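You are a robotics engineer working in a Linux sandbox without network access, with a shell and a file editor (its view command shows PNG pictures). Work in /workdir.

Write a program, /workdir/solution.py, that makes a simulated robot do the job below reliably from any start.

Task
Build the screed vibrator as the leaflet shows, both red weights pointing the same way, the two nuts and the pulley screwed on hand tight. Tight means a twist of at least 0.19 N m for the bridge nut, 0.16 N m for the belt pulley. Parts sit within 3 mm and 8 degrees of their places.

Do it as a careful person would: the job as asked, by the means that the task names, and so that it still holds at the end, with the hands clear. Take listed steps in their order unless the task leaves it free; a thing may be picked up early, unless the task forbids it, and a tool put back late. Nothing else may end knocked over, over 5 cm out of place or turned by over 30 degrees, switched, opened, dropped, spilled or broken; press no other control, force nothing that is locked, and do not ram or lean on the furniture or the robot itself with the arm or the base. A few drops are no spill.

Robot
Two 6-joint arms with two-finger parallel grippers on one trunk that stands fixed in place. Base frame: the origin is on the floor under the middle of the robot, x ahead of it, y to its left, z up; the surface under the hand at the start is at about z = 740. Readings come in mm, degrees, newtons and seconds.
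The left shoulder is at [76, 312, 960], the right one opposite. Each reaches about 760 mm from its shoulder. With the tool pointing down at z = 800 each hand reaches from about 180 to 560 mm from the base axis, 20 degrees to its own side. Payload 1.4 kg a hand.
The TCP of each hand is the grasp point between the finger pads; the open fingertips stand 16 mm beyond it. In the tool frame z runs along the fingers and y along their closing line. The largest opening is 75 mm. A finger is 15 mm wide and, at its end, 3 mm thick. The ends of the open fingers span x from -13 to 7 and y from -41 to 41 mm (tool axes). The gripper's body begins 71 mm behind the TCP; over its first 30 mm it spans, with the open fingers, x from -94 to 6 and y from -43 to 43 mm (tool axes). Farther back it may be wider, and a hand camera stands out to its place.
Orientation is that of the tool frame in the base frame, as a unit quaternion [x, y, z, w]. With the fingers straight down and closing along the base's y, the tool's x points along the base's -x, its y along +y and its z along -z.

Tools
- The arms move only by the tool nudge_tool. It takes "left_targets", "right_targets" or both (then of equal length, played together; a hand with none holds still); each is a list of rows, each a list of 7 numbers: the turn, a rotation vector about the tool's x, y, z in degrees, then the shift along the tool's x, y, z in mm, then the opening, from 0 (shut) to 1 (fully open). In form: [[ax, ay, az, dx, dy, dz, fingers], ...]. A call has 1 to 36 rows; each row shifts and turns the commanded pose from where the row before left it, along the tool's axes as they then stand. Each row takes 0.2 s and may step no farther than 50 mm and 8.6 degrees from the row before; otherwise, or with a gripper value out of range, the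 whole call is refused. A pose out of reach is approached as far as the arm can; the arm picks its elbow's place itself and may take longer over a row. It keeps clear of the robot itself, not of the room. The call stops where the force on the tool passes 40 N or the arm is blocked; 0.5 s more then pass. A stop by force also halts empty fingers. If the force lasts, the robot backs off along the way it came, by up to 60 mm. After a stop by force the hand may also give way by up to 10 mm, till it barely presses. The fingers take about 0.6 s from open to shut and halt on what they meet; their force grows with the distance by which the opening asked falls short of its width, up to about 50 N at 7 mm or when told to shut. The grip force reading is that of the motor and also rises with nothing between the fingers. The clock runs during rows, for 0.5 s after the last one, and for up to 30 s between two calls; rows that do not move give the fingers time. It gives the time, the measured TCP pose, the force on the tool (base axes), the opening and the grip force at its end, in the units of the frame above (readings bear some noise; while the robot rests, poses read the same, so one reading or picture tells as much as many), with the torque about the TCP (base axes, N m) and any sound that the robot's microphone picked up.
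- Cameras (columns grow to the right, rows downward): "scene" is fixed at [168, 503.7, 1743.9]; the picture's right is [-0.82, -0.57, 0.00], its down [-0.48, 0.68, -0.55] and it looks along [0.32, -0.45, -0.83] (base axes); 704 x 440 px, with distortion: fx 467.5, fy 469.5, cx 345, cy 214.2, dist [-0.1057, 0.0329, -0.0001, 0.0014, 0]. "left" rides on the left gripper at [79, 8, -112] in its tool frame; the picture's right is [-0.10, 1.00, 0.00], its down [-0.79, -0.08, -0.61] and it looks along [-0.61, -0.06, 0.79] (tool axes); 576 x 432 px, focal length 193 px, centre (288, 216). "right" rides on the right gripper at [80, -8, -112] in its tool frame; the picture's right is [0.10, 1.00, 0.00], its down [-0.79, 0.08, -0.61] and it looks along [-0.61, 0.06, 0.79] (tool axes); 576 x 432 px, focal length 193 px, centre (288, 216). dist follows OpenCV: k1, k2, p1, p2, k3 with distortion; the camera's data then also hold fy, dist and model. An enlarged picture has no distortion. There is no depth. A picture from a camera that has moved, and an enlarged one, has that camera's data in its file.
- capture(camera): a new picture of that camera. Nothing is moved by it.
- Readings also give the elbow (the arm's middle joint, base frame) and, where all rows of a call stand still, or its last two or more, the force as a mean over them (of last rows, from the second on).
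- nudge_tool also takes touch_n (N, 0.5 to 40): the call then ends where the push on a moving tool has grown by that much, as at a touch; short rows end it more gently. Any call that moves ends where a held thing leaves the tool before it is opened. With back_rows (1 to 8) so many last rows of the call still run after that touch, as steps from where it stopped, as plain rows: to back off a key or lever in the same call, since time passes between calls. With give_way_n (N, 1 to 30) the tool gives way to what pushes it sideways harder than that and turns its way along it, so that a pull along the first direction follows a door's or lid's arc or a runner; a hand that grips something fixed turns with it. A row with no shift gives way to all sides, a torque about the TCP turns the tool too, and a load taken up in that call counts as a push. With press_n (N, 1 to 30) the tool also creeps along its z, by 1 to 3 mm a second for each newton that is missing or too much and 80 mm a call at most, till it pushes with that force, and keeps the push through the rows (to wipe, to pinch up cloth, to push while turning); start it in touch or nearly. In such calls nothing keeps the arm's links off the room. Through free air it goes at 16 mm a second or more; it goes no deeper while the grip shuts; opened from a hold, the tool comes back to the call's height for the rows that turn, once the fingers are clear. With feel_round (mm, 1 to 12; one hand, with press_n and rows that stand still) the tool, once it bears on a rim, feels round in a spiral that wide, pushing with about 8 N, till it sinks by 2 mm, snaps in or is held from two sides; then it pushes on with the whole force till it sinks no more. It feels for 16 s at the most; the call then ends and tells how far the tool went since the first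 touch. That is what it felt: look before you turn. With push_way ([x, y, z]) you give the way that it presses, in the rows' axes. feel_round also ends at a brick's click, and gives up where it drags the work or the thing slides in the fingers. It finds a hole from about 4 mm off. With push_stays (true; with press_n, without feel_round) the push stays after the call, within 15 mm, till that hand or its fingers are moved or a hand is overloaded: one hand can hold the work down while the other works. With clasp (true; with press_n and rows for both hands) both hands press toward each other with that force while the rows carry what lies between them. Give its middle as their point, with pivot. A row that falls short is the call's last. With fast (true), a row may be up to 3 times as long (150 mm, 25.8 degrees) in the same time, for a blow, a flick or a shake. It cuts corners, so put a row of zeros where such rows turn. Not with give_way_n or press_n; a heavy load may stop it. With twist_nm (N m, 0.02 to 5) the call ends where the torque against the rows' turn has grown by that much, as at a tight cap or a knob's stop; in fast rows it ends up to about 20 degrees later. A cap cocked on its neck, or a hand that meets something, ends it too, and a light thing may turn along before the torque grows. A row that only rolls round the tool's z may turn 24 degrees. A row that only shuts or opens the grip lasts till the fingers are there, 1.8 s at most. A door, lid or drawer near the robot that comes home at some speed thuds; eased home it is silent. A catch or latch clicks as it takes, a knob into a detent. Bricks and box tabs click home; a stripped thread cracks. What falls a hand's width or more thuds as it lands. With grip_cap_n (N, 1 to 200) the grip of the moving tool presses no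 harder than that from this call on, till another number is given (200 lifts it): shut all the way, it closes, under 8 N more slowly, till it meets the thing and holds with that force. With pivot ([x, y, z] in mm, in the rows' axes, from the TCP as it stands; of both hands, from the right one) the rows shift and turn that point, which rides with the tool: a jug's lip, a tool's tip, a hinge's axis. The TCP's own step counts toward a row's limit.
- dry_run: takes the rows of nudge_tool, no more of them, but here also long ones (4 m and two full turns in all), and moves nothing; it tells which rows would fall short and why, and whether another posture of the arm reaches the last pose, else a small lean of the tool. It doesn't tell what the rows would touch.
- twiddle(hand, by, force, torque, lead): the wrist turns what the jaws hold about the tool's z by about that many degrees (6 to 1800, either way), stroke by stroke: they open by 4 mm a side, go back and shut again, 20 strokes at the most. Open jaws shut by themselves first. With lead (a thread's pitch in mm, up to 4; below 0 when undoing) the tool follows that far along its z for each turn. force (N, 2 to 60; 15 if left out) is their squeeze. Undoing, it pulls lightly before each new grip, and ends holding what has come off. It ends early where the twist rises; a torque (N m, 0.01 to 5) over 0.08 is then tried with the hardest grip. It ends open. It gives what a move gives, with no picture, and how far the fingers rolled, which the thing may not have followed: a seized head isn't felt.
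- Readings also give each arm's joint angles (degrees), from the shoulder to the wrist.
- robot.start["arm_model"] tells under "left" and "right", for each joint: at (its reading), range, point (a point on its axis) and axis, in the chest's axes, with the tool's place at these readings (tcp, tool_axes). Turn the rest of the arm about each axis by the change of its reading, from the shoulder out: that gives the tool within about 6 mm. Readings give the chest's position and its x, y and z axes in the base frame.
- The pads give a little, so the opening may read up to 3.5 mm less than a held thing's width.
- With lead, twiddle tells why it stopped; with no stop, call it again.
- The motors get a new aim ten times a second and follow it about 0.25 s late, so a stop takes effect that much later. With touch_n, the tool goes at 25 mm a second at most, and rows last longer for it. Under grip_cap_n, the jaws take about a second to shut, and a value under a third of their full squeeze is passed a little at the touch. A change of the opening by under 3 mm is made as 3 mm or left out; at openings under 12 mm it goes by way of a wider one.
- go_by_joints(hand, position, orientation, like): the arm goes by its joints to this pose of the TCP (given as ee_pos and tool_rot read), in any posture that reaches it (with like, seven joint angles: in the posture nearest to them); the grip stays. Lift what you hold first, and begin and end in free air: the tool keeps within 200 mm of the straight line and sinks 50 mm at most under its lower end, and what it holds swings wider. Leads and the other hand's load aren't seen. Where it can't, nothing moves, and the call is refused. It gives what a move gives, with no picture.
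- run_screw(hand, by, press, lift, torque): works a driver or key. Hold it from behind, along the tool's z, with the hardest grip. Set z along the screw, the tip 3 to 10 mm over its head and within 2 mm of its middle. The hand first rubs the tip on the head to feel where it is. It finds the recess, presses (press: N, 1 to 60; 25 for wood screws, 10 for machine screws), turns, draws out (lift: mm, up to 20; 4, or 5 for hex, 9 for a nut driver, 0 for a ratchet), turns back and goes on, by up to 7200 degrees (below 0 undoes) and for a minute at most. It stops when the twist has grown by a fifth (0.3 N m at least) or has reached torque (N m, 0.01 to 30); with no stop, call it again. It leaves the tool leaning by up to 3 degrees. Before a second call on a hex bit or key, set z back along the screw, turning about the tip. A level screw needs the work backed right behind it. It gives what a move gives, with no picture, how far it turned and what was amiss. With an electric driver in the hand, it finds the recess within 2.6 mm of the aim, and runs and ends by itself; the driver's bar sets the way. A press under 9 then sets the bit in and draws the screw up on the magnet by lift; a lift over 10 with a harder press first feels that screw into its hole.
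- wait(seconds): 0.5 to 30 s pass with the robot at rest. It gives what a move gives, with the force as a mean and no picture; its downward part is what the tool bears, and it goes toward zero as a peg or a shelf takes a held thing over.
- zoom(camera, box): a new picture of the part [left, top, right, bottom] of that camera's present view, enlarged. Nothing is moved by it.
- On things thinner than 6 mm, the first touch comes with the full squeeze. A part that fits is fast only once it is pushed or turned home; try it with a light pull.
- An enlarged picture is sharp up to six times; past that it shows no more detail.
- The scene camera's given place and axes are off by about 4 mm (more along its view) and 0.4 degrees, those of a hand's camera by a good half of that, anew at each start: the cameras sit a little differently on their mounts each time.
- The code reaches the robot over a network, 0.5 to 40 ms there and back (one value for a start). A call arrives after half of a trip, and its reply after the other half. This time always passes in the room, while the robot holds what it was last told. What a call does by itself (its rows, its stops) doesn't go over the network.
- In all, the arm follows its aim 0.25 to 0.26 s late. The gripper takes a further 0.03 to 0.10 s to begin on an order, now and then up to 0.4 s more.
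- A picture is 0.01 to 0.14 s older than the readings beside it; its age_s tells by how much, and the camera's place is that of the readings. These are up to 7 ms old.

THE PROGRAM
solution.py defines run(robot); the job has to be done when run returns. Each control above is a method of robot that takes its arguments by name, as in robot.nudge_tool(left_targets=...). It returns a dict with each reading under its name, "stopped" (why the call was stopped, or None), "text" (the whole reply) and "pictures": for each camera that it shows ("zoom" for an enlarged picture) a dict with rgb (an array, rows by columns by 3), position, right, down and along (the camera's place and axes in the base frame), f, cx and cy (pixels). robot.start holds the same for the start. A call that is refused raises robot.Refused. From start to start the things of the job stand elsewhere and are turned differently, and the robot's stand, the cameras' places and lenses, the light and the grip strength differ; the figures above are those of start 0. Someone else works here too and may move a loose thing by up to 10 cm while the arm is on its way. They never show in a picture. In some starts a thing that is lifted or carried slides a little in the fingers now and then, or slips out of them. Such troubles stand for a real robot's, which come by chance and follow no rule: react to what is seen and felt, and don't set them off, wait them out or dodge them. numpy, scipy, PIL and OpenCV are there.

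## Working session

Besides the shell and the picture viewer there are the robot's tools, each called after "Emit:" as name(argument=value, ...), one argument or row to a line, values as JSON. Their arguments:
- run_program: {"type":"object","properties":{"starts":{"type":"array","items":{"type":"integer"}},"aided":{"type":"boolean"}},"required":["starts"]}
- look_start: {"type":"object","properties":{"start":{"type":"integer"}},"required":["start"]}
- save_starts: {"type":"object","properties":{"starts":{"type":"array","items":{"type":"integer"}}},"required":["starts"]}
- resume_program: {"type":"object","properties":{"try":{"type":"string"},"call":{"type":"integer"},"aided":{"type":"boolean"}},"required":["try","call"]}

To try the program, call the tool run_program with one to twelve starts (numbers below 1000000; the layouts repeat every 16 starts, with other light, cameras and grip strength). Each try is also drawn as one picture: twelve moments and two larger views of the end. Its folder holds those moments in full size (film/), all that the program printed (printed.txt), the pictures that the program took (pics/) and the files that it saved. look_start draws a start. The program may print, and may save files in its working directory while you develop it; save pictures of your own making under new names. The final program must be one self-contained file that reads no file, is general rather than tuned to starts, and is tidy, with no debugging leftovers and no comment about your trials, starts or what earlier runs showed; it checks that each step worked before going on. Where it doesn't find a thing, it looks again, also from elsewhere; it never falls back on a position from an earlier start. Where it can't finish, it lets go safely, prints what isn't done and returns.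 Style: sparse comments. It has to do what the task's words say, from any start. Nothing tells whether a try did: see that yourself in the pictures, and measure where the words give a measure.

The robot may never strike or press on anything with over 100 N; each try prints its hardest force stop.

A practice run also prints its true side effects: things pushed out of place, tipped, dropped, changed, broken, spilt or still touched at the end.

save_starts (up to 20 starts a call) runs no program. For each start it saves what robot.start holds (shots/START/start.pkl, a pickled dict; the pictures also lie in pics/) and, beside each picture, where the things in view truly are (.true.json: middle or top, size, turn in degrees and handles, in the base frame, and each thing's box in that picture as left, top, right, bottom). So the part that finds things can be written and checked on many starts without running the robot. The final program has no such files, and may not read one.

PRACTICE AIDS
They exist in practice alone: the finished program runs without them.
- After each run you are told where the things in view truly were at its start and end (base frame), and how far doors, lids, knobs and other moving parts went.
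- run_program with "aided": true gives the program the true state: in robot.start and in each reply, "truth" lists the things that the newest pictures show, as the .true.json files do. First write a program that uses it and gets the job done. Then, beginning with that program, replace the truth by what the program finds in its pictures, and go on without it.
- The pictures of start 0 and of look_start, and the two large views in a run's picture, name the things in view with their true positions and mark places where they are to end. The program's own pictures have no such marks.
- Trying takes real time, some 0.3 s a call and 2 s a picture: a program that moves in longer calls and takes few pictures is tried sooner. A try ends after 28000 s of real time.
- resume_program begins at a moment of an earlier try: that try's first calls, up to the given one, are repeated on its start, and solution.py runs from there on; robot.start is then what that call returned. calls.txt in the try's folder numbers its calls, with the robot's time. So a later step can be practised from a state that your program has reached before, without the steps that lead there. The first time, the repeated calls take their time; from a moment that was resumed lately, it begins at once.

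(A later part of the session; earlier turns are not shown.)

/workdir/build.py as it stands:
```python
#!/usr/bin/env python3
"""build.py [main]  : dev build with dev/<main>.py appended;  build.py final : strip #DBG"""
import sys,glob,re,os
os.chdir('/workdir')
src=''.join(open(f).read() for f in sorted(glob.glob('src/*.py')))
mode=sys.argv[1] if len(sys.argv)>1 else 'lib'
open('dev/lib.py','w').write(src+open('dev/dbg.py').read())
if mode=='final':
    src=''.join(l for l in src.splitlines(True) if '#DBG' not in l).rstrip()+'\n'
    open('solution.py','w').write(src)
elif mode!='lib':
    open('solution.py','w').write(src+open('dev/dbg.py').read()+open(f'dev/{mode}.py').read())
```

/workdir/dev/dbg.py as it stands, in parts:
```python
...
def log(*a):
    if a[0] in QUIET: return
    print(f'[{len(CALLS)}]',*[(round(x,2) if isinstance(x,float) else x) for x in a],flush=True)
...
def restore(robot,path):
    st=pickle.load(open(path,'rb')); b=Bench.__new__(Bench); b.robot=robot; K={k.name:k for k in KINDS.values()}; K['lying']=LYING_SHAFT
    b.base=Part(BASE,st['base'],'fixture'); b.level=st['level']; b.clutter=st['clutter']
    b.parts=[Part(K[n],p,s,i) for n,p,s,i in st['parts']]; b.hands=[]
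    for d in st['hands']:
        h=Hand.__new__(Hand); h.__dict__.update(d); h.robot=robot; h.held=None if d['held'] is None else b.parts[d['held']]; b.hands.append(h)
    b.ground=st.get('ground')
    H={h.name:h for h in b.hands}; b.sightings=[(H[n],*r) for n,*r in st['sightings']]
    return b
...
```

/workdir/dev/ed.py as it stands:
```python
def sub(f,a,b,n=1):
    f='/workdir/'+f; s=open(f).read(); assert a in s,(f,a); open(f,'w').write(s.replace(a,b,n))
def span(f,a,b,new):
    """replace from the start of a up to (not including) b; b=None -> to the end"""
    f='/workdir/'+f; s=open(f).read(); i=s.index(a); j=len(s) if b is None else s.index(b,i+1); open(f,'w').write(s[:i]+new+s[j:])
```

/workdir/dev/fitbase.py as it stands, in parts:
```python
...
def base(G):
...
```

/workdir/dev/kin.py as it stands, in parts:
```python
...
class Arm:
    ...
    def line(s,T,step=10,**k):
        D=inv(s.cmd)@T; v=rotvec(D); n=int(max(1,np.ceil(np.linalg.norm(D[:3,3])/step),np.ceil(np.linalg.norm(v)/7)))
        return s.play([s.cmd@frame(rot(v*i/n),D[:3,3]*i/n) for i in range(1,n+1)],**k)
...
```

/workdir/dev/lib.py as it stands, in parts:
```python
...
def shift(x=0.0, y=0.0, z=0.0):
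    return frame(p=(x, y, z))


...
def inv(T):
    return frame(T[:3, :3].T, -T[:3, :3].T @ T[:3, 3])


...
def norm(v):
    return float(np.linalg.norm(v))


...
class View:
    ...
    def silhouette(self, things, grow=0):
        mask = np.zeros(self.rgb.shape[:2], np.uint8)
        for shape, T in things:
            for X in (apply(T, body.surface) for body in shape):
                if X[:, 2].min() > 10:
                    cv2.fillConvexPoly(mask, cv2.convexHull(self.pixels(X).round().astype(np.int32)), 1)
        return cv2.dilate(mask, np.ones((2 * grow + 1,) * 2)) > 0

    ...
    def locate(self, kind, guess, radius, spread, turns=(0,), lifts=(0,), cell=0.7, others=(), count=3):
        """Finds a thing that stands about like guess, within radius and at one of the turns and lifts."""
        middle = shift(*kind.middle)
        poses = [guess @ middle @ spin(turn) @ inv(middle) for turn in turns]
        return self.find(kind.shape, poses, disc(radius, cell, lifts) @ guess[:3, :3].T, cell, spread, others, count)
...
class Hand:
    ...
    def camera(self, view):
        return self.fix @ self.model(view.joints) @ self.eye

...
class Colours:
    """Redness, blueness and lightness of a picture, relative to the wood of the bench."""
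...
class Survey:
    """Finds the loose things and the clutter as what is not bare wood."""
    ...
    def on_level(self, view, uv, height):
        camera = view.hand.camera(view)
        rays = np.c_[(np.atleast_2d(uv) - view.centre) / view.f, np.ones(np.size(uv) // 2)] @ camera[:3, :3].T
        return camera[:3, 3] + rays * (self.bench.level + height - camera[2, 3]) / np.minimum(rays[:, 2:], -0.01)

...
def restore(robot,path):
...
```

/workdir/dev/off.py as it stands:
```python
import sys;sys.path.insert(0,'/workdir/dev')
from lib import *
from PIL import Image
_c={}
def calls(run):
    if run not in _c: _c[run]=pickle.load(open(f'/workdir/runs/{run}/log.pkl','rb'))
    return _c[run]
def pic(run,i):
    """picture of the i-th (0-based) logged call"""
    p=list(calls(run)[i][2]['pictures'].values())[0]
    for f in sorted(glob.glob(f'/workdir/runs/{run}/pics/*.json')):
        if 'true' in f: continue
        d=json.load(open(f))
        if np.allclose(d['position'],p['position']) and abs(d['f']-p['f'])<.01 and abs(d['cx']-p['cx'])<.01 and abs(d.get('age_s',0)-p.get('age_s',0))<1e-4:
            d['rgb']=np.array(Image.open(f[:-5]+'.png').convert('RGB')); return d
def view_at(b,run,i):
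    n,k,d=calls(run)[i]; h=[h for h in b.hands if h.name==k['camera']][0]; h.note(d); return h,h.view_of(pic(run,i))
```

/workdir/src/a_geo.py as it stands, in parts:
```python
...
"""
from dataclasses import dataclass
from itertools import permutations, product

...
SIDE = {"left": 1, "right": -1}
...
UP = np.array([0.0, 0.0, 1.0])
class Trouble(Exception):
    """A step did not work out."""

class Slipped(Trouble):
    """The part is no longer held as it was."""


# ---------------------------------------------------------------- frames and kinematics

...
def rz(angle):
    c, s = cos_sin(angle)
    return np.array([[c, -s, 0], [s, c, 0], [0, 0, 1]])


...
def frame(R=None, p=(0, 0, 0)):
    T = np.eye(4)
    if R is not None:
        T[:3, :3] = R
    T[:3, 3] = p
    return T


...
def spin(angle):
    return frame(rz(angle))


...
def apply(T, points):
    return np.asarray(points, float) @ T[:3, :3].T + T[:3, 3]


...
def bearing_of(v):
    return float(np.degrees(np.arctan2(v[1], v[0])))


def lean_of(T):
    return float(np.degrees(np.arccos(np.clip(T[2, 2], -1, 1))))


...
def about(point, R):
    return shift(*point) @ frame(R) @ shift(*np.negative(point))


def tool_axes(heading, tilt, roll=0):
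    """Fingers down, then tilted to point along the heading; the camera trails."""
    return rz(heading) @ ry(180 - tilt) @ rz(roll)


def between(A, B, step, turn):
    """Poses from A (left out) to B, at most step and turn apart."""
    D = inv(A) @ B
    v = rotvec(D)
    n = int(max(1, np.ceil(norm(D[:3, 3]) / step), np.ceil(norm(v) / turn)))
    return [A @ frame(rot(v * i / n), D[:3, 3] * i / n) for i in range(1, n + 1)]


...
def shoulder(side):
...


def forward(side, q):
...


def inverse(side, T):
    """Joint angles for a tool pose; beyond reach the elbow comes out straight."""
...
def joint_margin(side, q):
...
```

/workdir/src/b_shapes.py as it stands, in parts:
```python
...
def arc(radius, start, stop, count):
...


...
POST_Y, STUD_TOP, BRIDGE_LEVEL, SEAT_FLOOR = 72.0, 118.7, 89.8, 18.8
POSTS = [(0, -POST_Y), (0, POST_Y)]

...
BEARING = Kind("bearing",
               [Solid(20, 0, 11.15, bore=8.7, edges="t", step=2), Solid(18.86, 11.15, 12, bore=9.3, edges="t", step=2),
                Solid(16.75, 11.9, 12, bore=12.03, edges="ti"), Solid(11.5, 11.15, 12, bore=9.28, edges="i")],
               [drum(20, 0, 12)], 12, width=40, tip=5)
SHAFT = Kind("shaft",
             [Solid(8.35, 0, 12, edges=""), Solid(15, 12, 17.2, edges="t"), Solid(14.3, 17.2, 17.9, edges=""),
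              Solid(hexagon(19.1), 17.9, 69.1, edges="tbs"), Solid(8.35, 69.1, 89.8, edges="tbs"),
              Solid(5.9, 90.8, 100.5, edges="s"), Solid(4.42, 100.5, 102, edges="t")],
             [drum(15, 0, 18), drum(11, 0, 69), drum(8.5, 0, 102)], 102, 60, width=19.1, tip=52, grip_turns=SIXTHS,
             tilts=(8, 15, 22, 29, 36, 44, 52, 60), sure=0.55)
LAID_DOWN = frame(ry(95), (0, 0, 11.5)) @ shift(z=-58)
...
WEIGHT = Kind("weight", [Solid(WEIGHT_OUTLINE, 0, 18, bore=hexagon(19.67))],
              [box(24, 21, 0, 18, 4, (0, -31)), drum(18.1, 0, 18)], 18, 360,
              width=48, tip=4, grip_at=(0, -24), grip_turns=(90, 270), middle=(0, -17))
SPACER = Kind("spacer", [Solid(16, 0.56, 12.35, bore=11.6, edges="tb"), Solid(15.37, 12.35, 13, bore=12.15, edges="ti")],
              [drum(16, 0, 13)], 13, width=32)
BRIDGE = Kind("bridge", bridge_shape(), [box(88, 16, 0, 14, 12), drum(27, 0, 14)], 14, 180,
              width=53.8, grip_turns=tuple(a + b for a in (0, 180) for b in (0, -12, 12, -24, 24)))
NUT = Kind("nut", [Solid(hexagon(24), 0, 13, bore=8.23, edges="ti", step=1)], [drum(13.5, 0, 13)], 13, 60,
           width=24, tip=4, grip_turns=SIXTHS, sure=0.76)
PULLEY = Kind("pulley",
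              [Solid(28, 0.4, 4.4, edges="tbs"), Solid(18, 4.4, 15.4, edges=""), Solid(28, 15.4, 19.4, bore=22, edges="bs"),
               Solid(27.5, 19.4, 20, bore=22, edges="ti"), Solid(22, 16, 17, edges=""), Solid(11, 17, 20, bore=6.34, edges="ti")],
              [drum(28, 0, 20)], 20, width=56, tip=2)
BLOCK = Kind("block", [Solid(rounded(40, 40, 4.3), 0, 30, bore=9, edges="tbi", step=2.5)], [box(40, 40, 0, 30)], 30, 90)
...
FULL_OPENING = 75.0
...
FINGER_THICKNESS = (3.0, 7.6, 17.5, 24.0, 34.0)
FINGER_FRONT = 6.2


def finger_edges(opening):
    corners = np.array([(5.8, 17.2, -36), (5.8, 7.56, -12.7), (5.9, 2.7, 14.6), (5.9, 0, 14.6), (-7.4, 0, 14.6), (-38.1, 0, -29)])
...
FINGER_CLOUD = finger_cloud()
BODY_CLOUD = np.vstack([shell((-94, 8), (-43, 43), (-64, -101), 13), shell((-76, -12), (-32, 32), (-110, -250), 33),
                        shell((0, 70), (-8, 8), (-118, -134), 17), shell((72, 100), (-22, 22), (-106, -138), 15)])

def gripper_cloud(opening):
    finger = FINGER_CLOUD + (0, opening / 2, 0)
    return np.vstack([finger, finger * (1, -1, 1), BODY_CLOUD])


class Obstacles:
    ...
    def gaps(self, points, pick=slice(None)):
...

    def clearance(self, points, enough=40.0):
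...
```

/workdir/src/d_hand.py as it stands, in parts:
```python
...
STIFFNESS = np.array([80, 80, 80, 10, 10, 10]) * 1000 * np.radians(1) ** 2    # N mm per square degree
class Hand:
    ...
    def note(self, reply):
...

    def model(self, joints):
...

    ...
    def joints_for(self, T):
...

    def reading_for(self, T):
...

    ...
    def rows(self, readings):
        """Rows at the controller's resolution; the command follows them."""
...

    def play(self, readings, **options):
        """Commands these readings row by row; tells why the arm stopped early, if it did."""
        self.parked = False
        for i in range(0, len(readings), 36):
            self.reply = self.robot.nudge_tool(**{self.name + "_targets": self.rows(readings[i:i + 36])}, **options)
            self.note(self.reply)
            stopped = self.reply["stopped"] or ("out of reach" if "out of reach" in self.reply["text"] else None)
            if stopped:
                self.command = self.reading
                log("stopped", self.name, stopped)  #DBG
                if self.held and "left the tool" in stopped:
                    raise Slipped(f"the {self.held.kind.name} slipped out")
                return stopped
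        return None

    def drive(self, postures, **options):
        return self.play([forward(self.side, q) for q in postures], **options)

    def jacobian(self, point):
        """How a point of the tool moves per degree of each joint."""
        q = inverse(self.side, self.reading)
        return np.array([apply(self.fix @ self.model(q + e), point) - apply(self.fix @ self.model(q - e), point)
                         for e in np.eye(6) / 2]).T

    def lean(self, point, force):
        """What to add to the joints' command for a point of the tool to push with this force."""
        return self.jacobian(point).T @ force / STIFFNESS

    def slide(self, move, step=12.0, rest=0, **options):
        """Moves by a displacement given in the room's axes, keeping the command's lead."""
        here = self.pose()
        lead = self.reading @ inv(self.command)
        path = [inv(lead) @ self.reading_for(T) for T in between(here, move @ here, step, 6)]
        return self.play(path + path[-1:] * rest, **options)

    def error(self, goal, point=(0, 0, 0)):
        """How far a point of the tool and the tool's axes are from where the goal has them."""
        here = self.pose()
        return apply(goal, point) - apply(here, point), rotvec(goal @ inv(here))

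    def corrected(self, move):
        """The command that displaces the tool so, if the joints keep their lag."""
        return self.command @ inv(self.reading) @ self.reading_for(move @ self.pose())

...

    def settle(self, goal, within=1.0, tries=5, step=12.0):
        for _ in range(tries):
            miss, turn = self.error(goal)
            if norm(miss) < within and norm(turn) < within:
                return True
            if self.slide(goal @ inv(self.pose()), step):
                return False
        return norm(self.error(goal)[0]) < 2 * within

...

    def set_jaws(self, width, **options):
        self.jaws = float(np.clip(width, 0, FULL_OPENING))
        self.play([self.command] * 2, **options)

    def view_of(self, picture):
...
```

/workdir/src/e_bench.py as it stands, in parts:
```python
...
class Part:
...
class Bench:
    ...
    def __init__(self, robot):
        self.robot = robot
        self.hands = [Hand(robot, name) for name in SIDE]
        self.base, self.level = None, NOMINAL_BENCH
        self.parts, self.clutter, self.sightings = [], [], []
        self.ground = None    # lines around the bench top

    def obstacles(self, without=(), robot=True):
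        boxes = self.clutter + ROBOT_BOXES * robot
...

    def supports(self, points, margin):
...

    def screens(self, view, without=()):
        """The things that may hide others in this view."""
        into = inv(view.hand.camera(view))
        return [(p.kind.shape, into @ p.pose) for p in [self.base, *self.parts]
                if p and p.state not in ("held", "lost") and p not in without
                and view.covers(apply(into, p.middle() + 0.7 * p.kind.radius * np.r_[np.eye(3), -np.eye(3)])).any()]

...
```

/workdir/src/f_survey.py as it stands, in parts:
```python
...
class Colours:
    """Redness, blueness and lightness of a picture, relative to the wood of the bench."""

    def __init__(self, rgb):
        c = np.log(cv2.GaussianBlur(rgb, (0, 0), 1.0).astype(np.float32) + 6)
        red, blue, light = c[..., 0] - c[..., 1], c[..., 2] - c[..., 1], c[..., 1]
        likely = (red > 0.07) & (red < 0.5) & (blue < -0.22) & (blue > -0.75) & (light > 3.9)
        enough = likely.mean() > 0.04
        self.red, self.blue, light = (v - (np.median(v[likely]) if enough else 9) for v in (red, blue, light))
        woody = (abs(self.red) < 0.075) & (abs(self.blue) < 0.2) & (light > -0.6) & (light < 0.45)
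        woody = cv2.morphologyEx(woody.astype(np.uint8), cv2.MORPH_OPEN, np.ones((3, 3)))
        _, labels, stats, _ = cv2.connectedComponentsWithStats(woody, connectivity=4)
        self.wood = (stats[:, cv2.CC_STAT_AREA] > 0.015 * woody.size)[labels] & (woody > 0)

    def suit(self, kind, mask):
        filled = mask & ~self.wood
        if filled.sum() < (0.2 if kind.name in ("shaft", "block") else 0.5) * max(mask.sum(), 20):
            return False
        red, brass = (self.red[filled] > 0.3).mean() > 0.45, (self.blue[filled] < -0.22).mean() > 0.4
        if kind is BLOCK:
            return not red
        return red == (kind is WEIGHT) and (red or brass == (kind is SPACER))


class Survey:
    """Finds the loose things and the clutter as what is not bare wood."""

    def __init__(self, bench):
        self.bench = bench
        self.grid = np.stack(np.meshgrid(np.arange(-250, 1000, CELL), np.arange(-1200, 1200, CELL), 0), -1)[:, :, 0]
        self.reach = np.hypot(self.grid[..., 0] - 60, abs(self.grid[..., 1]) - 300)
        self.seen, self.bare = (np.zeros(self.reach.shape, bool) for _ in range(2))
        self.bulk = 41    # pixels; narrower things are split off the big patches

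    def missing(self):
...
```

View /workdir/v/a.jpg

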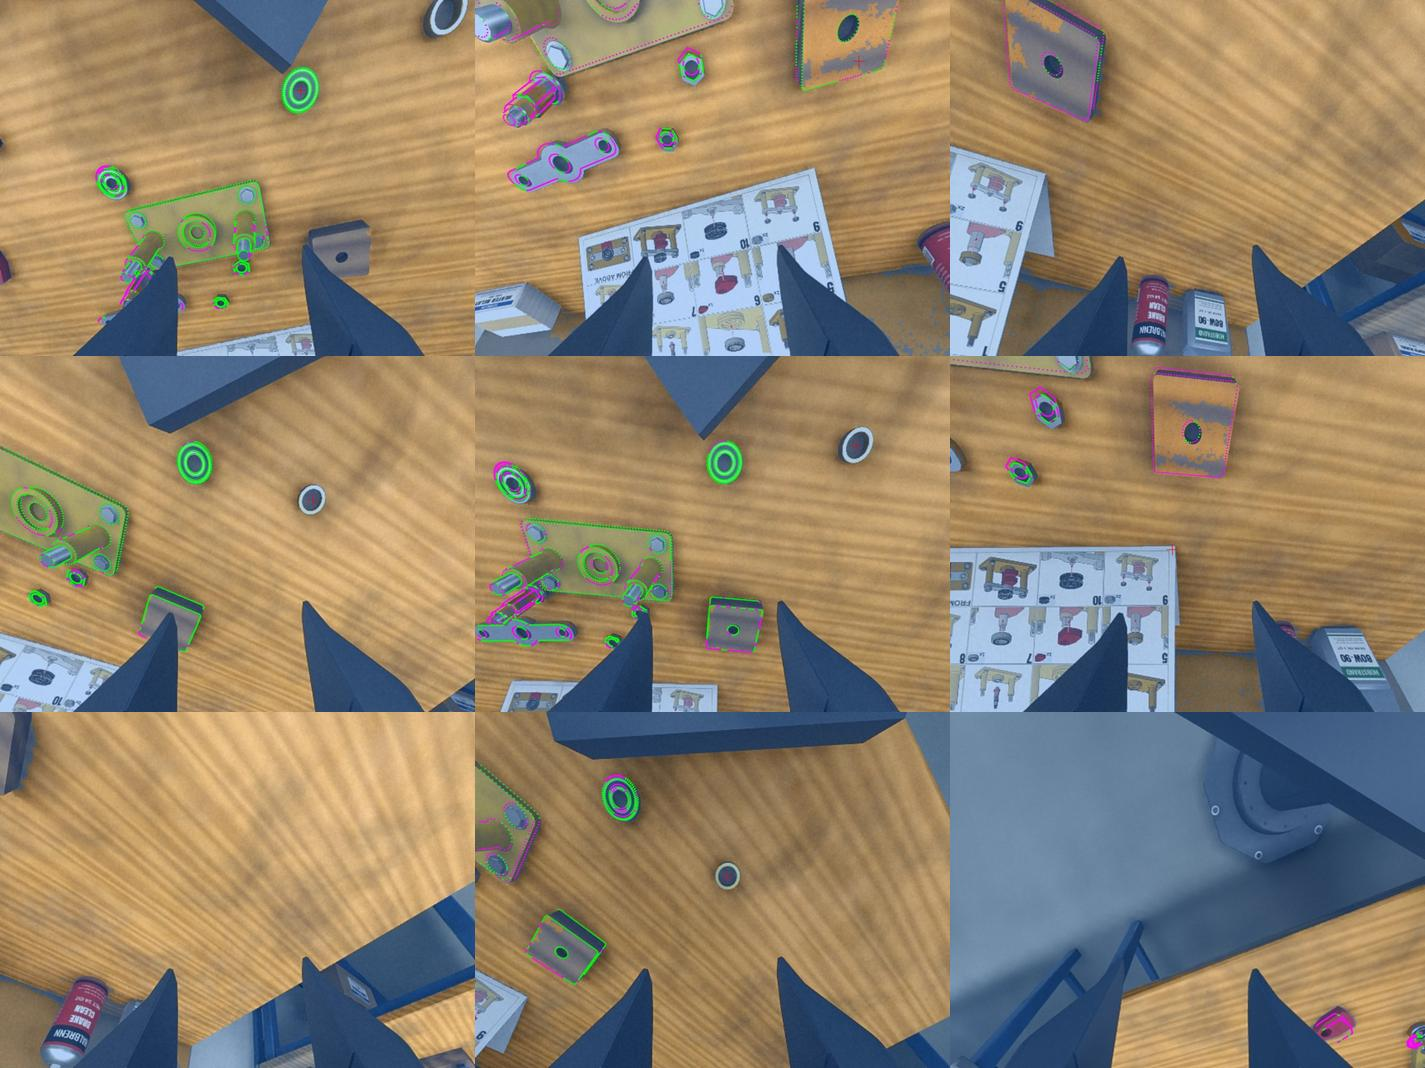

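```bash
cd /workdir; python3 build.py lib; cd dev; cat > t9.py <<'E'
from off import *
import sys
def test(run,want=None):
    b=restore(None,f'/workdir/runs/{run}/s1.pkl'); sv=Survey(b); C=calls(run); parts=b.parts; b.parts=[]
    wide=None
    for i,(n,k,d) in enumerate(C):
        if n!='zoom' or i<28: continue
        if k['box']==[108,0,468,270]: wide=view_at(b,run,i); continue
        if wide is None: continue
        h,v=view_at(b,run,i); bx=k['box']; uv=(np.array([(bx[0]+bx[2])/2-108,(bx[1]+bx[3])/2]))*1.6
        p=sv.on_level(wide[1],uv,10)[0]
        if want is not None and norm(p[:2]-want)>60: continue
        col=Colours(wide[1].rgb); into=inv(h.camera(v)); out=[]
        for kind in (BEARING,SPACER,NUT,PULLEY):
            fit=v.locate(kind,into@shift(p[0],p[1],b.level),50,(0.8,0.8,8,12,12,4),np.arange(0,kind.period or 1,10),(-4,4),1.2)
            m=wide[1].silhouette([(kind.shape,fit.pose)]); f=m&~col.wood
            out.append(f'{kind.name} {fit.quality:.2f} fill {f.sum()/max(1,m.sum()):.2f} brass {(col.blue[f]<-.22).mean():.2f}')
        print(run,i,p.round(),' | '.join(out))
test('045_start15',(39,542)); test('045_start15',(389,528));test('045_start15',(159,460)); test('045_start0',(337,166)); test('044_start3',(396,86)); test('044_start3',(560,295)); test('044_start3',(508,151))
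E
python3 t9.py 2>&1 | grep -v Warn
```

```text
045_start15 54 [ 35. 541. 750.] bearing 0.22 fill 0.65 brass 0.04 | spacer 0.82 fill 0.94 brass 0.04 | nut 0.43 fill 0.93 brass 0.04 | pulley 0.12 fill 0.31 brass 0.04
045_start15 72 [ 35. 538. 750.] bearing 0.29 fill 0.68 brass 0.19 | spacer 0.83 fill 0.99 brass 0.20 | nut 0.44 fill 0.99 brass 0.20 | pulley 0.13 fill 0.31 brass 0.19
045_start15 80 [ 37. 541. 750.] bearing 0.28 fill 0.64 brass 0.25 | spacer 0.83 fill 0.97 brass 0.23 | nut 0.39 fill 0.98 brass 0.09 | pulley 0.13 fill 0.34 brass 0.25
045_start15 105 [ 36. 540. 750.] bearing 0.27 fill 0.70 brass 0.14 | spacer 0.82 fill 0.99 brass 0.14 | nut 0.40 fill 0.98 brass 0.14 | pulley 0.13 fill 0.32 brass 0.14
045_start15 124 [ 58. 579. 750.] bearing 0.31 fill 0.68 brass 0.26 | spacer 0.88 fill 0.99 brass 0.27 | nut 0.44 fill 1.00 brass 0.30 | pulley 0.09 fill 0.32 brass 0.26
045_start15 133 [ 34. 542. 750.] bearing 0.22 fill 0.63 brass 0.04 | spacer 0.79 fill 0.93 brass 0.04 | nut 0.36 fill 1.00 brass 0.06 | pulley 0.11 fill 0.32 brass 0.04
045_start15 42 [383. 525. 750.] bearing 0.16 fill 0.42 brass 0.05 | spacer 0.25 fill 0.61 brass 0.00 | nut 0.98 fill 0.88 brass 0.00 | pulley 0.15 fill 0.33 brass 0.43
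045_start15 46 [154. 456. 750.] bearing 0.91 fill 0.98 brass 0.00 | spacer 0.36 fill 0.99 brass 0.00 | nut 0.41 fill 1.00 brass 0.00 | pulley 0.21 fill 0.48 brass 0.00
045_start0 44 [334. 164. 750.] bearing 0.25 fill 0.65 brass 0.63 | spacer 0.82 fill 0.97 brass 0.63 | nut 0.37 fill 0.99 brass 0.52 | pulley 0.12 fill 0.30 brass 0.63
044_start3 42 [389.  85. 749.] bearing 0.23 fill 0.64 brass 0.70 | spacer 0.78 fill 0.93 brass 0.70 | nut 0.39 fill 0.95 brass 0.62 | pulley 0.11 fill 0.29 brass 0.70
044_start3 45 [561. 289. 749.] bearing 0.15 fill 0.27 brass 0.00 | spacer 0.22 fill 0.38 brass 0.00 | nut 0.91 fill 0.57 brass 0.00 | pulley 0.07 fill 0.13 brass 0.00
044_start3 43 [501. 152. 749.] bearing 0.91 fill 0.79 brass 0.00 | spacer 0.48 fill 0.93 brass 0.00 | nut 0.53 fill 0.99 brass 0.00 | pulley 0.16 fill 0.53 brass 0.00
```

```bash
cd /workdir; python3 - <<'E'
import sys; sys.path.insert(0,'dev')
from ed import *
f='src/f_survey.py'
span(f,'        if filled.sum() <','\n\nclass Survey','''        if filled.sum() < (0.2 if kind.name in ("shaft", "block") else 0.35) * max(mask.sum(), 20):
            return False
        return ((self.red[filled] > 0.3).mean() > 0.45) == (kind is WEIGHT)
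''')
sub(f,'''        self.red, self.blue, light = (v -''','''        self.red, blue, light = (v -''')
sub(f,'(abs(self.blue) < 0.2)','(abs(blue) < 0.2)')
sub(f,'"""Redness, blueness and lightness of a picture, relative to the wood of the bench."""','"""Where a picture shows the wood of the bench, and how much redder than that it is."""')
f='src/d_hand.py'
span(f,'    def play(self','    def error(self','''    def play(self, readings, **options):
        """Commands these readings row by row; tells why the arm stopped early, if it did."""
        self.parked = False
        path = [T for A, B in zip([self.command, *readings], readings) for T in between(A, B, 45, 8.3)]
        for i in range(0, len(path), 36):
            before = self.command
            try:
                reply = self.robot.nudge_tool(**{self.name + "_targets": self.rows(path[i:i + 36])}, **options)
            except self.robot.Refused as refusal:
                self.command = before
                raise Trouble(f"a move was refused ({refusal})") from None
            self.note(reply)
            stopped = reply["stopped"] or ("out of reach" if "out of reach" in reply["text"] else None)
            if stopped:
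                self.command = self.reading
                if "torque" not in stopped: log("stopped", self.name, stopped[:110])  #DBG
                if self.held and "left the tool" in stopped:
                    raise Trouble(f"the {self.held.kind.name} slipped out")
                return stopped
        return None

    def drive(self, postures, **options):
        return self.play([forward(self.side, q) for q in postures], **options)

    def jacobian(self, q, point):
        """How a point of the tool moves per degree of each joint."""
        return np.array([apply(self.fix @ self.model(q + e), point) - apply(self.fix @ self.model(q - e), point)
                         for e in np.eye(6) / 2]).T

    def leaning(self, q, point, force):
        """The joints' command with which, standing at q, a point of the tool pushes with this force."""
        return q + self.jacobian(q, point).T @ force / STIFFNESS

    def push(self, point, force):
        start, end = inverse(self.side, self.command), self.leaning(inverse(self.side, self.reading), point, force)
        return self.drive([start + (end - start) * min(1, k / 4) for k in range(1, 7)])

    def slide(self, move, step=12.0, rest=0):
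        """Moves by a displacement given in the room's axes, keeping the command's lead."""
        here = self.pose()
        lead = self.reading @ inv(self.command)
        path = [inv(lead) @ self.reading_for(T) for T in between(here, move @ here, step, 6)]
        return self.play(path + path[-1:] * rest)

    def lower(self, point, way, most, force):
        """Moves a point of the tool along a way till it is held back with about this force, or has gone that far."""
        J = self.jacobian(inverse(self.side, self.reading), point).T @ way
        give = J @ (J / STIFFNESS)
        start, sent, gone = apply(self.pose(), point), 0.0, 0.0
        while gone < most and sent - gone < force * give + 1.5:
            step = np.clip(2.5 * give, 3, 10)
            if self.slide(shift(*(step * way)), 3.5):
                break
            sent, gone = sent + step, (apply(self.pose(), point) - start) @ way
        return gone

    def turn(self, centre, angle, rise=0.0, step=8.0, down=0.0, aside=0.0, **options):
        """Turns about the upright through the centre, pushing down and along the jaws' closing line."""
        n = int(np.ceil(abs(angle) / step))
        poses = [shift(z=rise * i / n) @ about(centre, rz(angle * i / n)) @ self.pose() for i in [*range(1, n + 1), n]]
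        return self.drive([self.leaning(self.joints_for(T), PAD, aside * T[:3, 1] - down * UP) for T in poses], **options)

    def heading(self):
        return bearing_of(self.pose()[:, 1]) - 90

''')
span(f,'    def corrected(self','    def settle(self','''    def lead(self):
        return inverse(self.side, self.command) - inverse(self.side, self.reading)

    def swoop(self, joints, rise):
        """Comes down to a command always by the same path, which makes the joints' lag repeat."""
        end, aside = forward(self.side, joints), rz(joints[0])[:, 1] * 0.35
        corners = [self.command, shift(*(rise * (UP + aside))) @ end, shift(z=rise / 2) @ end, end]
        return self.play([T for A, B, step in zip(corners, corners[1:], (14, 5, 4)) for T in between(A, B, step, 4)])

''')
sub(f,'''        self.play([self.command] * 2, **options)
''','''        self.play([self.command] * 2)

    def grips(self, kind):
        return abs(self.opening - kind.width + 1) < 4
''')
sub(f,'def set_jaws(self, width, **options):','def set_jaws(self, width):')
sub('src/a_geo.py','''class Slipped(Trouble):
    """The part is no longer held as it was."""


''','')
sub('src/b_shapes.py','''FINGER_FRONT = 6.2
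''','''FINGER_FRONT = 6.2
PAD = np.array([-1.0, 0.0, 9.0])
TIP_CORNERS = np.array(list(product((5.9, -7.4), (-2.8, 2.8), [14.8])))
''')
E
cat > src/g_plan.py <<'E'
# ---------------------------------------------------------------- choosing grips

BEST_RATE = 15.6
STEEPEST_FIT = 36
PRESS_JAWS = 28.0
RELEASE_GAP = 4.5


def grip_on(kind, turn, tilt):
    """The tool's pose in the part's axes."""
    R = tool_axes(turn, tilt)
    p = (*kind.grip_at, 0) - R @ PAD
    return frame(R, (*p[:2], kind.tip - (TIP_CORNERS @ R[2]).min()))


def lowest_tip(R):
    heights = TIP_CORNERS @ R[2]
    return TIP_CORNERS[heights < heights.min() + 1].mean(0)


def touching(R, point):
    return frame(R, point - R @ lowest_tip(R))


def hover_over(kind):
    return max(45.0, kind.height - kind.tip + 16)


def screwing_jaws(kind):
    return min(kind.width + 22, FULL_OPENING)


def steps_to(height):
    return tuple(np.linspace(0, height, int(height / 22) + 2))


@dataclass
class Plan:
    score: float
    hand: Hand
    grip: np.ndarray
    gap: float = 0.0         # beside each finger before the grip
    goal: np.ndarray = None
    final: bool = False      # the goal is the part's place in the machine
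    stroke: float = 0.0      # how far the hand can turn it there


def best_of(plans):
    return max(filter(None, plans), key=lambda plan: plan.score, default=None)


class Planner:
    """Rates hand poses for one part among the things as they lie now."""

    def __init__(self, bench, part):
        self.bench, self.part, self.kind = bench, part, part.kind
        self.others, self.rated = bench.obstacles([part]), {}

    def rate(self, hand, T, opening, rises):
        """Higher is better; None if the hand cannot move along the upright line there."""
        key = hand.name, opening, rises, (T[:3] * (50, 50, 50, 1)).round().astype(int).tobytes()
        if key not in self.rated:
            self.rated[key] = None
            joints = [hand.joints_for(shift(z=rise) @ T) for rise in (rises[0], rises[-1])]
            margin = min(joint_margin(hand.side, q) for q in joints)
            if margin < 0:
                return None
            cloud = apply(T, gripper_cloud(opening))
            room = cloud[ABOVE_TIPS, 2].min() - self.bench.level - 3
            for rise in rises:
                room = min(room, self.others.clearance(cloud + rise * UP, 14))
                if room < 2.5:
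                    return None
            failed = sum(who is hand and abs(q - joints[0]).max() < 14 for who, q in self.bench.failures)
            self.rated[key] = (min(room, 12) - 0.5 * max(0, 7 - room) + 0.3 * min(margin, 12)
                               - 0.02 * abs(joints[0][4:]).sum() - 5 * failed)
        return self.rated[key]

    def turns(self):
        return self.kind.grip_turns or range(0, 360, 10)

    def grips(self, steepest=90):
        own = Obstacles(self.kind.boxes, 0)
        for turn, tilt in product(self.turns(), self.kind.tilts):
            grip = grip_on(self.kind, turn, tilt)
            if tilt <= steepest and own.clearance(apply(grip, BODY_CLOUD)) > 4:
                yield grip, -0.08 * abs(tilt - 20) - 0.3 * max(0, tilt - 29)

    def picking(self, hand, grip, pose):
        """Score and gap beside each finger for taking the part from that pose, or None."""
        rises = (0, 14, max(hover_over(self.kind), self.bench.height_to_clear(pose)))
        for gap, cost in ((7.0, 0), (4.0, 3)):
            score = self.rate(hand, pose @ grip, min(self.kind.width + 2 * gap, FULL_OPENING), rises)
            if score is not None:
                return score - cost, gap
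        return None

    def placing(self, hand, grip, goals, rises):
        """Score and goal for the best of the goals, or None."""
        rated = [(self.rate(hand, goal @ grip, self.kind.width + 2 * RELEASE_GAP, rises), goal) for goal in goals]
        return max((r for r in rated if r[0] is not None), key=lambda r: r[0], default=None)

    def starts(self):
        return [Plan(found[0] + merit, hand, grip, gap=found[1]) for hand in self.bench.hands
                for grip, merit in self.grips() if (found := self.picking(hand, grip, self.part.pose))]

    def finishes(self, goals, height, final=True):
        return [Plan(found[0] + merit, hand, grip, goal=found[1], final=final) for hand in self.bench.hands
                for grip, merit in self.grips(STEEPEST_FIT) if (found := self.placing(hand, grip, goals, steps_to(height)))]

    def standing(self):
        """Finishes that stand the lying shaft up on the bench."""
        spots = [self.spots([side])[:1] for side in SIDE.values()]
        goals = [frame(rz(yaw), spot) @ inv(LAID_DOWN) for spot in sum(spots, []) for yaw in range(0, 360, 15)]
        return self.finishes(goals, 62, final=False)

    def screwing(self, seat, height):
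        """Finishes from which the hand can turn the part by a long stroke, clockwise."""
        kind, plans = self.kind, []
        for hand, tilt in product(self.bench.hands, (15, 22, 29, 36)):
            headings = bearing_of(seat - shoulder(hand.side)) + np.arange(120, -121, -5)
            scores = [self.rate(hand, shift(*seat) @ grip_on(kind, heading, tilt), screwing_jaws(kind), steps_to(height))
                      for heading in headings]
            windows = [(min(scores[i:i + n]) + stroke / 6 - 20, headings[i], stroke) for stroke in range(60, 121, kind.period or 30)
                       for n in [stroke // 5 + 1] for i in range(len(scores) - n + 1) if None not in scores[i:i + n]]
            if windows:
                score, heading, stroke = max(windows)
                plans += [Plan(score - 0.15 * abs(tilt - 22), hand, grip_on(kind, turn, tilt), 0, frame(rz(heading - turn), seat),
                               True, stroke) for turn in self.turns()]
        return [plan for plan in plans if plan.stroke == max(p.stroke for p in plans)]

    def from_pose(self, pose, finishes):
        """The best of these finishes that can begin at the pose."""
        best = None
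        for plan in sorted(finishes, key=lambda p: -p.score):
            if best and plan.score + BEST_RATE < best.score:
                break
            if found := self.picking(plan.hand, plan.grip, pose):
                best = best_of([best, replace(plan, score=plan.score + found[0], gap=found[1])])
        return best

    def to_pose(self, pose, starts):
        """The best of these starts that can end at the pose on the bench, or at one that looks the same."""
        best, goals = None, [pose @ spin(turn) for turn in range(0, 360, self.kind.period or 10)]
        for plan in sorted(starts, key=lambda p: -p.score):
            if best and plan.score + BEST_RATE < best.score + 1:
                break
            if found := self.placing(plan.hand, plan.grip, goals, (0, hover_over(self.kind))):
                best = best_of([best, replace(plan, score=plan.score + found[0], goal=found[1])])
        return best

    def spots(self, sides, shun=None):
        """Free places on the bench, those first that suit the arms on these sides."""
        grid = np.array(list(product(range(140, 640, 25), range(-700, 701, 25), [self.bench.level + 10])))
        room = self.others.gaps(grid).min(0) - self.kind.radius
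        reach = np.array([np.linalg.norm((grid - shoulder(side))[:, :2], axis=1) for side in sides])
        cost = abs(reach - 370).max(0) + 0.1 * np.linalg.norm(grid - self.part.middle(), axis=1) - 2 * np.minimum(room, 55)
        usable = (room > 18) & self.bench.supports(grid, self.kind.radius + 50)
        if shun is not None:
            usable &= np.linalg.norm(grid - shun, axis=1) > 150 + self.kind.radius
        return [grid[i] - 10 * UP for i in np.argsort(cost) if usable[i]]

    def poses_at(self, spot):
        return [frame(rz(yaw), spot) @ inv(shift(*self.kind.middle)) for yaw in range(0, self.kind.period or 1, 15)]

    def detour(self, starts, finishes):
        """The first leg of a way over the bench, which changes the hand or the part's heading."""
        best = None
        for n, spot in enumerate(self.spots({best_of(plans).hand.side for plans in (starts, finishes)})[:60:2]):
            for pose in self.poses_at(spot):
                second = self.from_pose(pose, finishes)
                first = second and self.to_pose(pose, starts)
                best = best_of([best, first and replace(first, score=first.score + second.score)])
            if best and n >= 3:
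                break
        return best

    def aside(self, starts, shun=None):
        """A way to any free place."""
        for spot in self.spots([best_of(starts).hand.side], shun)[:60:2]:
            if plan := best_of(self.to_pose(pose, starts) for pose in self.poses_at(spot)):
                return plan
        return None

    def pressing(self, point, height, force):
        """A hand pose, in place of the grip, with both fingertips on either side of the point."""
        plans = []
        for hand, heading, tilt in product(self.bench.hands, range(0, 360, 10), (13, 20, 27, 34)):
            T = touching(tool_axes(heading, tilt), point)
            score = self.rate(hand, T, PRESS_JAWS, steps_to(height))
            if score is not None:
                q = hand.joints_for(T)
                margin = joint_margin(hand.side, hand.leaning(q, lowest_tip(T[:3, :3]), -force * UP))
                plans.append(Plan(score - 0.2 * abs(tilt - 18) - 0.1 * abs(q[4]) + min(margin - 3, 0), hand, T))
        return best_of(plans)

    def dragging(self):
        """A straight pull with the shut fingers on top of the part, to a place nearer by or with more room."""
        kind, pose, middle = self.kind, self.part.pose, self.part.middle()
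        body, moves = apply(pose, kind.surface), []
        least = min(self.others.clearance(body) - 1, 8)
        for way in np.c_[arc(1, 0, 345, 24), np.zeros(24)]:
            for length in range(10, 141, 10):
                room = self.others.clearance(body + length * way, 45)
                if room < least or not self.bench.supports((middle + length * way)[None], kind.radius + 40)[0]:
                    break
                reach = min(norm((middle + length * way - shoulder(side))[:2]) for side in SIDE.values())
                if length >= 40:
                    moves.append((room - 0.4 * max(0, reach - 590) - 0.4 * max(0, 260 - reach) - 0.08 * length, length, way))
        for _, length, way in sorted(moves, key=lambda move: -move[0])[:60]:
            contact, plans = middle + kind.height / 2 * UP - 0.38 * kind.width * way, []
            for hand, turn, (tilt, roll) in product(self.bench.hands, (0, -20, 20), DRAG_STANCES):
                T = touching(tool_axes(bearing_of(middle - shoulder(hand.side)) + turn, tilt, roll), contact)
                scores = [self.rate(hand, shift(*(length * part * way)) @ T, 0, (0, 35)) for part in (0, 0.33, 0.67, 1)]
                if None not in scores:
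                    plans.append(Plan(min(scores) - 0.1 * tilt, hand, inv(pose) @ T, goal=shift(*(length * way)) @ pose))
            if plans:
                return best_of(plans)
        return None


DRAG_STANCES = ((15, 0), (30, 0), (42, 0), (48, 90), (48, -90), (55, 90), (55, -90), (60, 90), (60, -90))


E
python3 - <<'E'
import sys; sys.path.insert(0,'/workdir/dev')
from ed import *
sub('src/a_geo.py','import dataclass\n','import dataclass, replace\n')
sub('src/b_shapes.py','''

def gripper_cloud(opening):''','''ABOVE_TIPS = np.r_[np.tile(FINGER_CLOUD[:, 2] < -10, 2), np.ones(len(BODY_CLOUD), bool)]


def gripper_cloud(opening):''')
sub('src/e_bench.py','''        self.ground = None    # lines around the bench top
''','''        self.ground = None    # lines around the bench top
        self.failures = []    # postures at which something went wrong
''')
sub('src/e_bench.py','''    def screens(self''','''    def height_to_clear(self, pose):
        """How far a thing at this pose has to rise to be above the studs and the shaft, if it is on the base."""
        x, y, z = apply(inv(self.base.pose), pose[:3, 3])
        return SHAFT_TOP + 20 - z if abs(x) < 30 and abs(y) < 95 else 0.0

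    def screens(self''')
sub('src/b_shapes.py','''POSTS = [''','''SHAFT_LEVEL, SHAFT_TOP = 19.0, 121.0
POSTS = [''')
sub('dev/dbg.py',"b.ground=st.get('ground')","b.ground=st.get('ground'); b.failures=[]")
sub('dev/dbg.py',"b.sightings=[(H[n],*r) for","b.sightings=[(H[n],*r[:2]) for")
E
cat > src/h_skills.py <<'E'
E
python3 build.py lib; cd dev; cat > t10.py <<'E'
from off import *
RUN={s:(sorted(glob.glob(f'/workdir/runs/04[45]_start{s}/s1.pkl'))[-1]) for s in range(16)}
def tilt(g): return round(180-lean_of(g))
if __name__=='__main__':
  for s in range(16):
    b=restore(None,RUN[s]); B=b.base.pose; b.parts=[p for p in b.parts if p.kind is BLOCK]
    b.parts+=[Part(BEARING,B@shift(z=18.8),'fitted'),Part(SHAFT,B@shift(z=19),'fitted')]
    out=''
    for lev in (37,68):
        P=Planner(b,Part(WEIGHT,np.eye(4)))
        sc=[best_of(P.finishes([B@shift(z=lev)@spin(y)],121-lev+20)) for y in range(0,360,10)]
        out+=' '+''.join('.' if p is None else str(int(np.clip(p.score/2,0,9))) for p in sc)
    P=Planner(b,Part(BRIDGE,np.eye(4))); f=P.finishes([B@shift(z=90)@spin(y) for y in (90,270)],55); p=best_of(f)
    out+=f' bridge {len(f)} '+(f'{p.score:.1f} t{tilt(p.grip)}' if p else '')
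    b.parts+=[Part(BRIDGE,B@shift(z=90)@spin(90),'fitted')]
    for k,at,h in ((NUT,(0,72,104.5),35),(NUT,(0,-72,104.5),35),(PULLEY,(0,0,109.5),35)):
        P=Planner(b,Part(k,np.eye(4))); p=best_of(P.screwing(apply(B,at),h)); out+=f' | {p.hand.name[0]} {p.stroke} t{tilt(p.grip)} {p.score:.1f}' if p else ' | none'
        if k is NUT: b.parts.append(Part(NUT,B@shift(*at),'fitted'))
    print(f'{s:2}',B[:2,3].round(),round(bearing_of(B[:,0])),out)
E
python3 t10.py
```

```text
 0 [518.  41.] -1  ..................2342...36652...... 56654677776665455267773267777761.246 bridge 22 14.5 t22 | l 120 t22 5.3 | r 120 t29 3.8 | l 120 t29 8.1
 1 [ 569. -122.] -2  .........................25763...... 3....4566777764555.....0577777612476 bridge 8 13.6 t29 | r 60 t29 -6.1 | r 120 t22 4.9 | r 120 t36 7.0
 2 [522. 256.] 1  30...............34552...26762...254 666535777777753566666664677777636666 bridge 50 13.8 t22 | l 120 t22 5.4 | l 120 t22 5.3 | l 120 t22 10.0
 3 [ 513. -107.] -1  54...................0...25763...255 66.435777777764567664543677777646776 bridge 34 14.3 t22 | r 120 t29 3.7 | r 120 t22 5.7 | r 120 t22 9.8
 4 [525.  57.] 1  ..................2452...26652...... 5665467777666544.367773267777761..34 bridge 20 14.5 t22 | l 120 t22 5.3 | r 120 t36 2.3 | l 120 t29 8.0
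 5 [406. 406.] 46  ...............1455552...26652...140 676546777777655666667764677776535666 bridge 50 14.4 t22 | l 120 t22 5.8 | l 120 t22 5.2 | l 120 t22 10.2
 6 [ 526. -106.] -1  40.......................25763...254 64..35777777764566650.11577777635776 bridge 26 14.3 t22 | r 120 t36 2.5 | r 120 t22 5.4 | r 120 t22 9.6
 7 [517.  38.] -1  ..................2242...36752...... 56654677776666455466773267777762.346 bridge 22 14.4 t22 | l 120 t22 5.3 | r 120 t29 3.7 | l 120 t29 8.1
 8 [524. -12.] -1  .........................26652.....2 6555456656777645655664.167777761.476 bridge 20 14.0 t29 | l 120 t29 3.8 | r 120 t22 5.0 | r 120 t36 6.7
 9 [ 524. -110.] -1  43.......................25763...255 65.335777777764566650.12677777635776 bridge 30 14.2 t22 | r 120 t29 3.3 | r 120 t22 5.6 | r 120 t22 9.6
10 [ 413. -330.] -45  5551.................1...25652...255 666655667777764577766654566777646777 bridge 50 14.7 t22 | r 120 t22 5.0 | r 120 t22 5.8 | r 120 t22 10.1
11 [513. 145.] -1  0...............345552...36752...130 666546777777753456667764677777635656 bridge 50 14.3 t22 | l 120 t22 5.6 | l 120 t22 5.1 | l 120 t22 9.9
12 [523. -32.] 2  .........................25763...1.2 6455465667777645665643.2677777623676 bridge 22 14.0 t22 | l 120 t29 3.7 | r 120 t22 5.2 | r 120 t29 7.0
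13 [523. -40.] 1  .........................25763...142 6.5546566777764566564..2677777623676 bridge 22 14.3 t22 | l 120 t29 3.7 | r 120 t22 5.3 | r 120 t29 8.3
14 [523.  46.] 0  ..................2242...36752...... 56654677776666454266773267777762..44 bridge 20 14.4 t22 | l 120 t22 5.4 | r 120 t36 2.5 | l 120 t29 8.2
15 [365. 437.] 45  0..............1455552...36752...143 666546777777754666667764677777635666 bridge 50 14.2 t22 | l 120 t22 5.8 | l 120 t22 5.4 | l 120 t22 10.3
```

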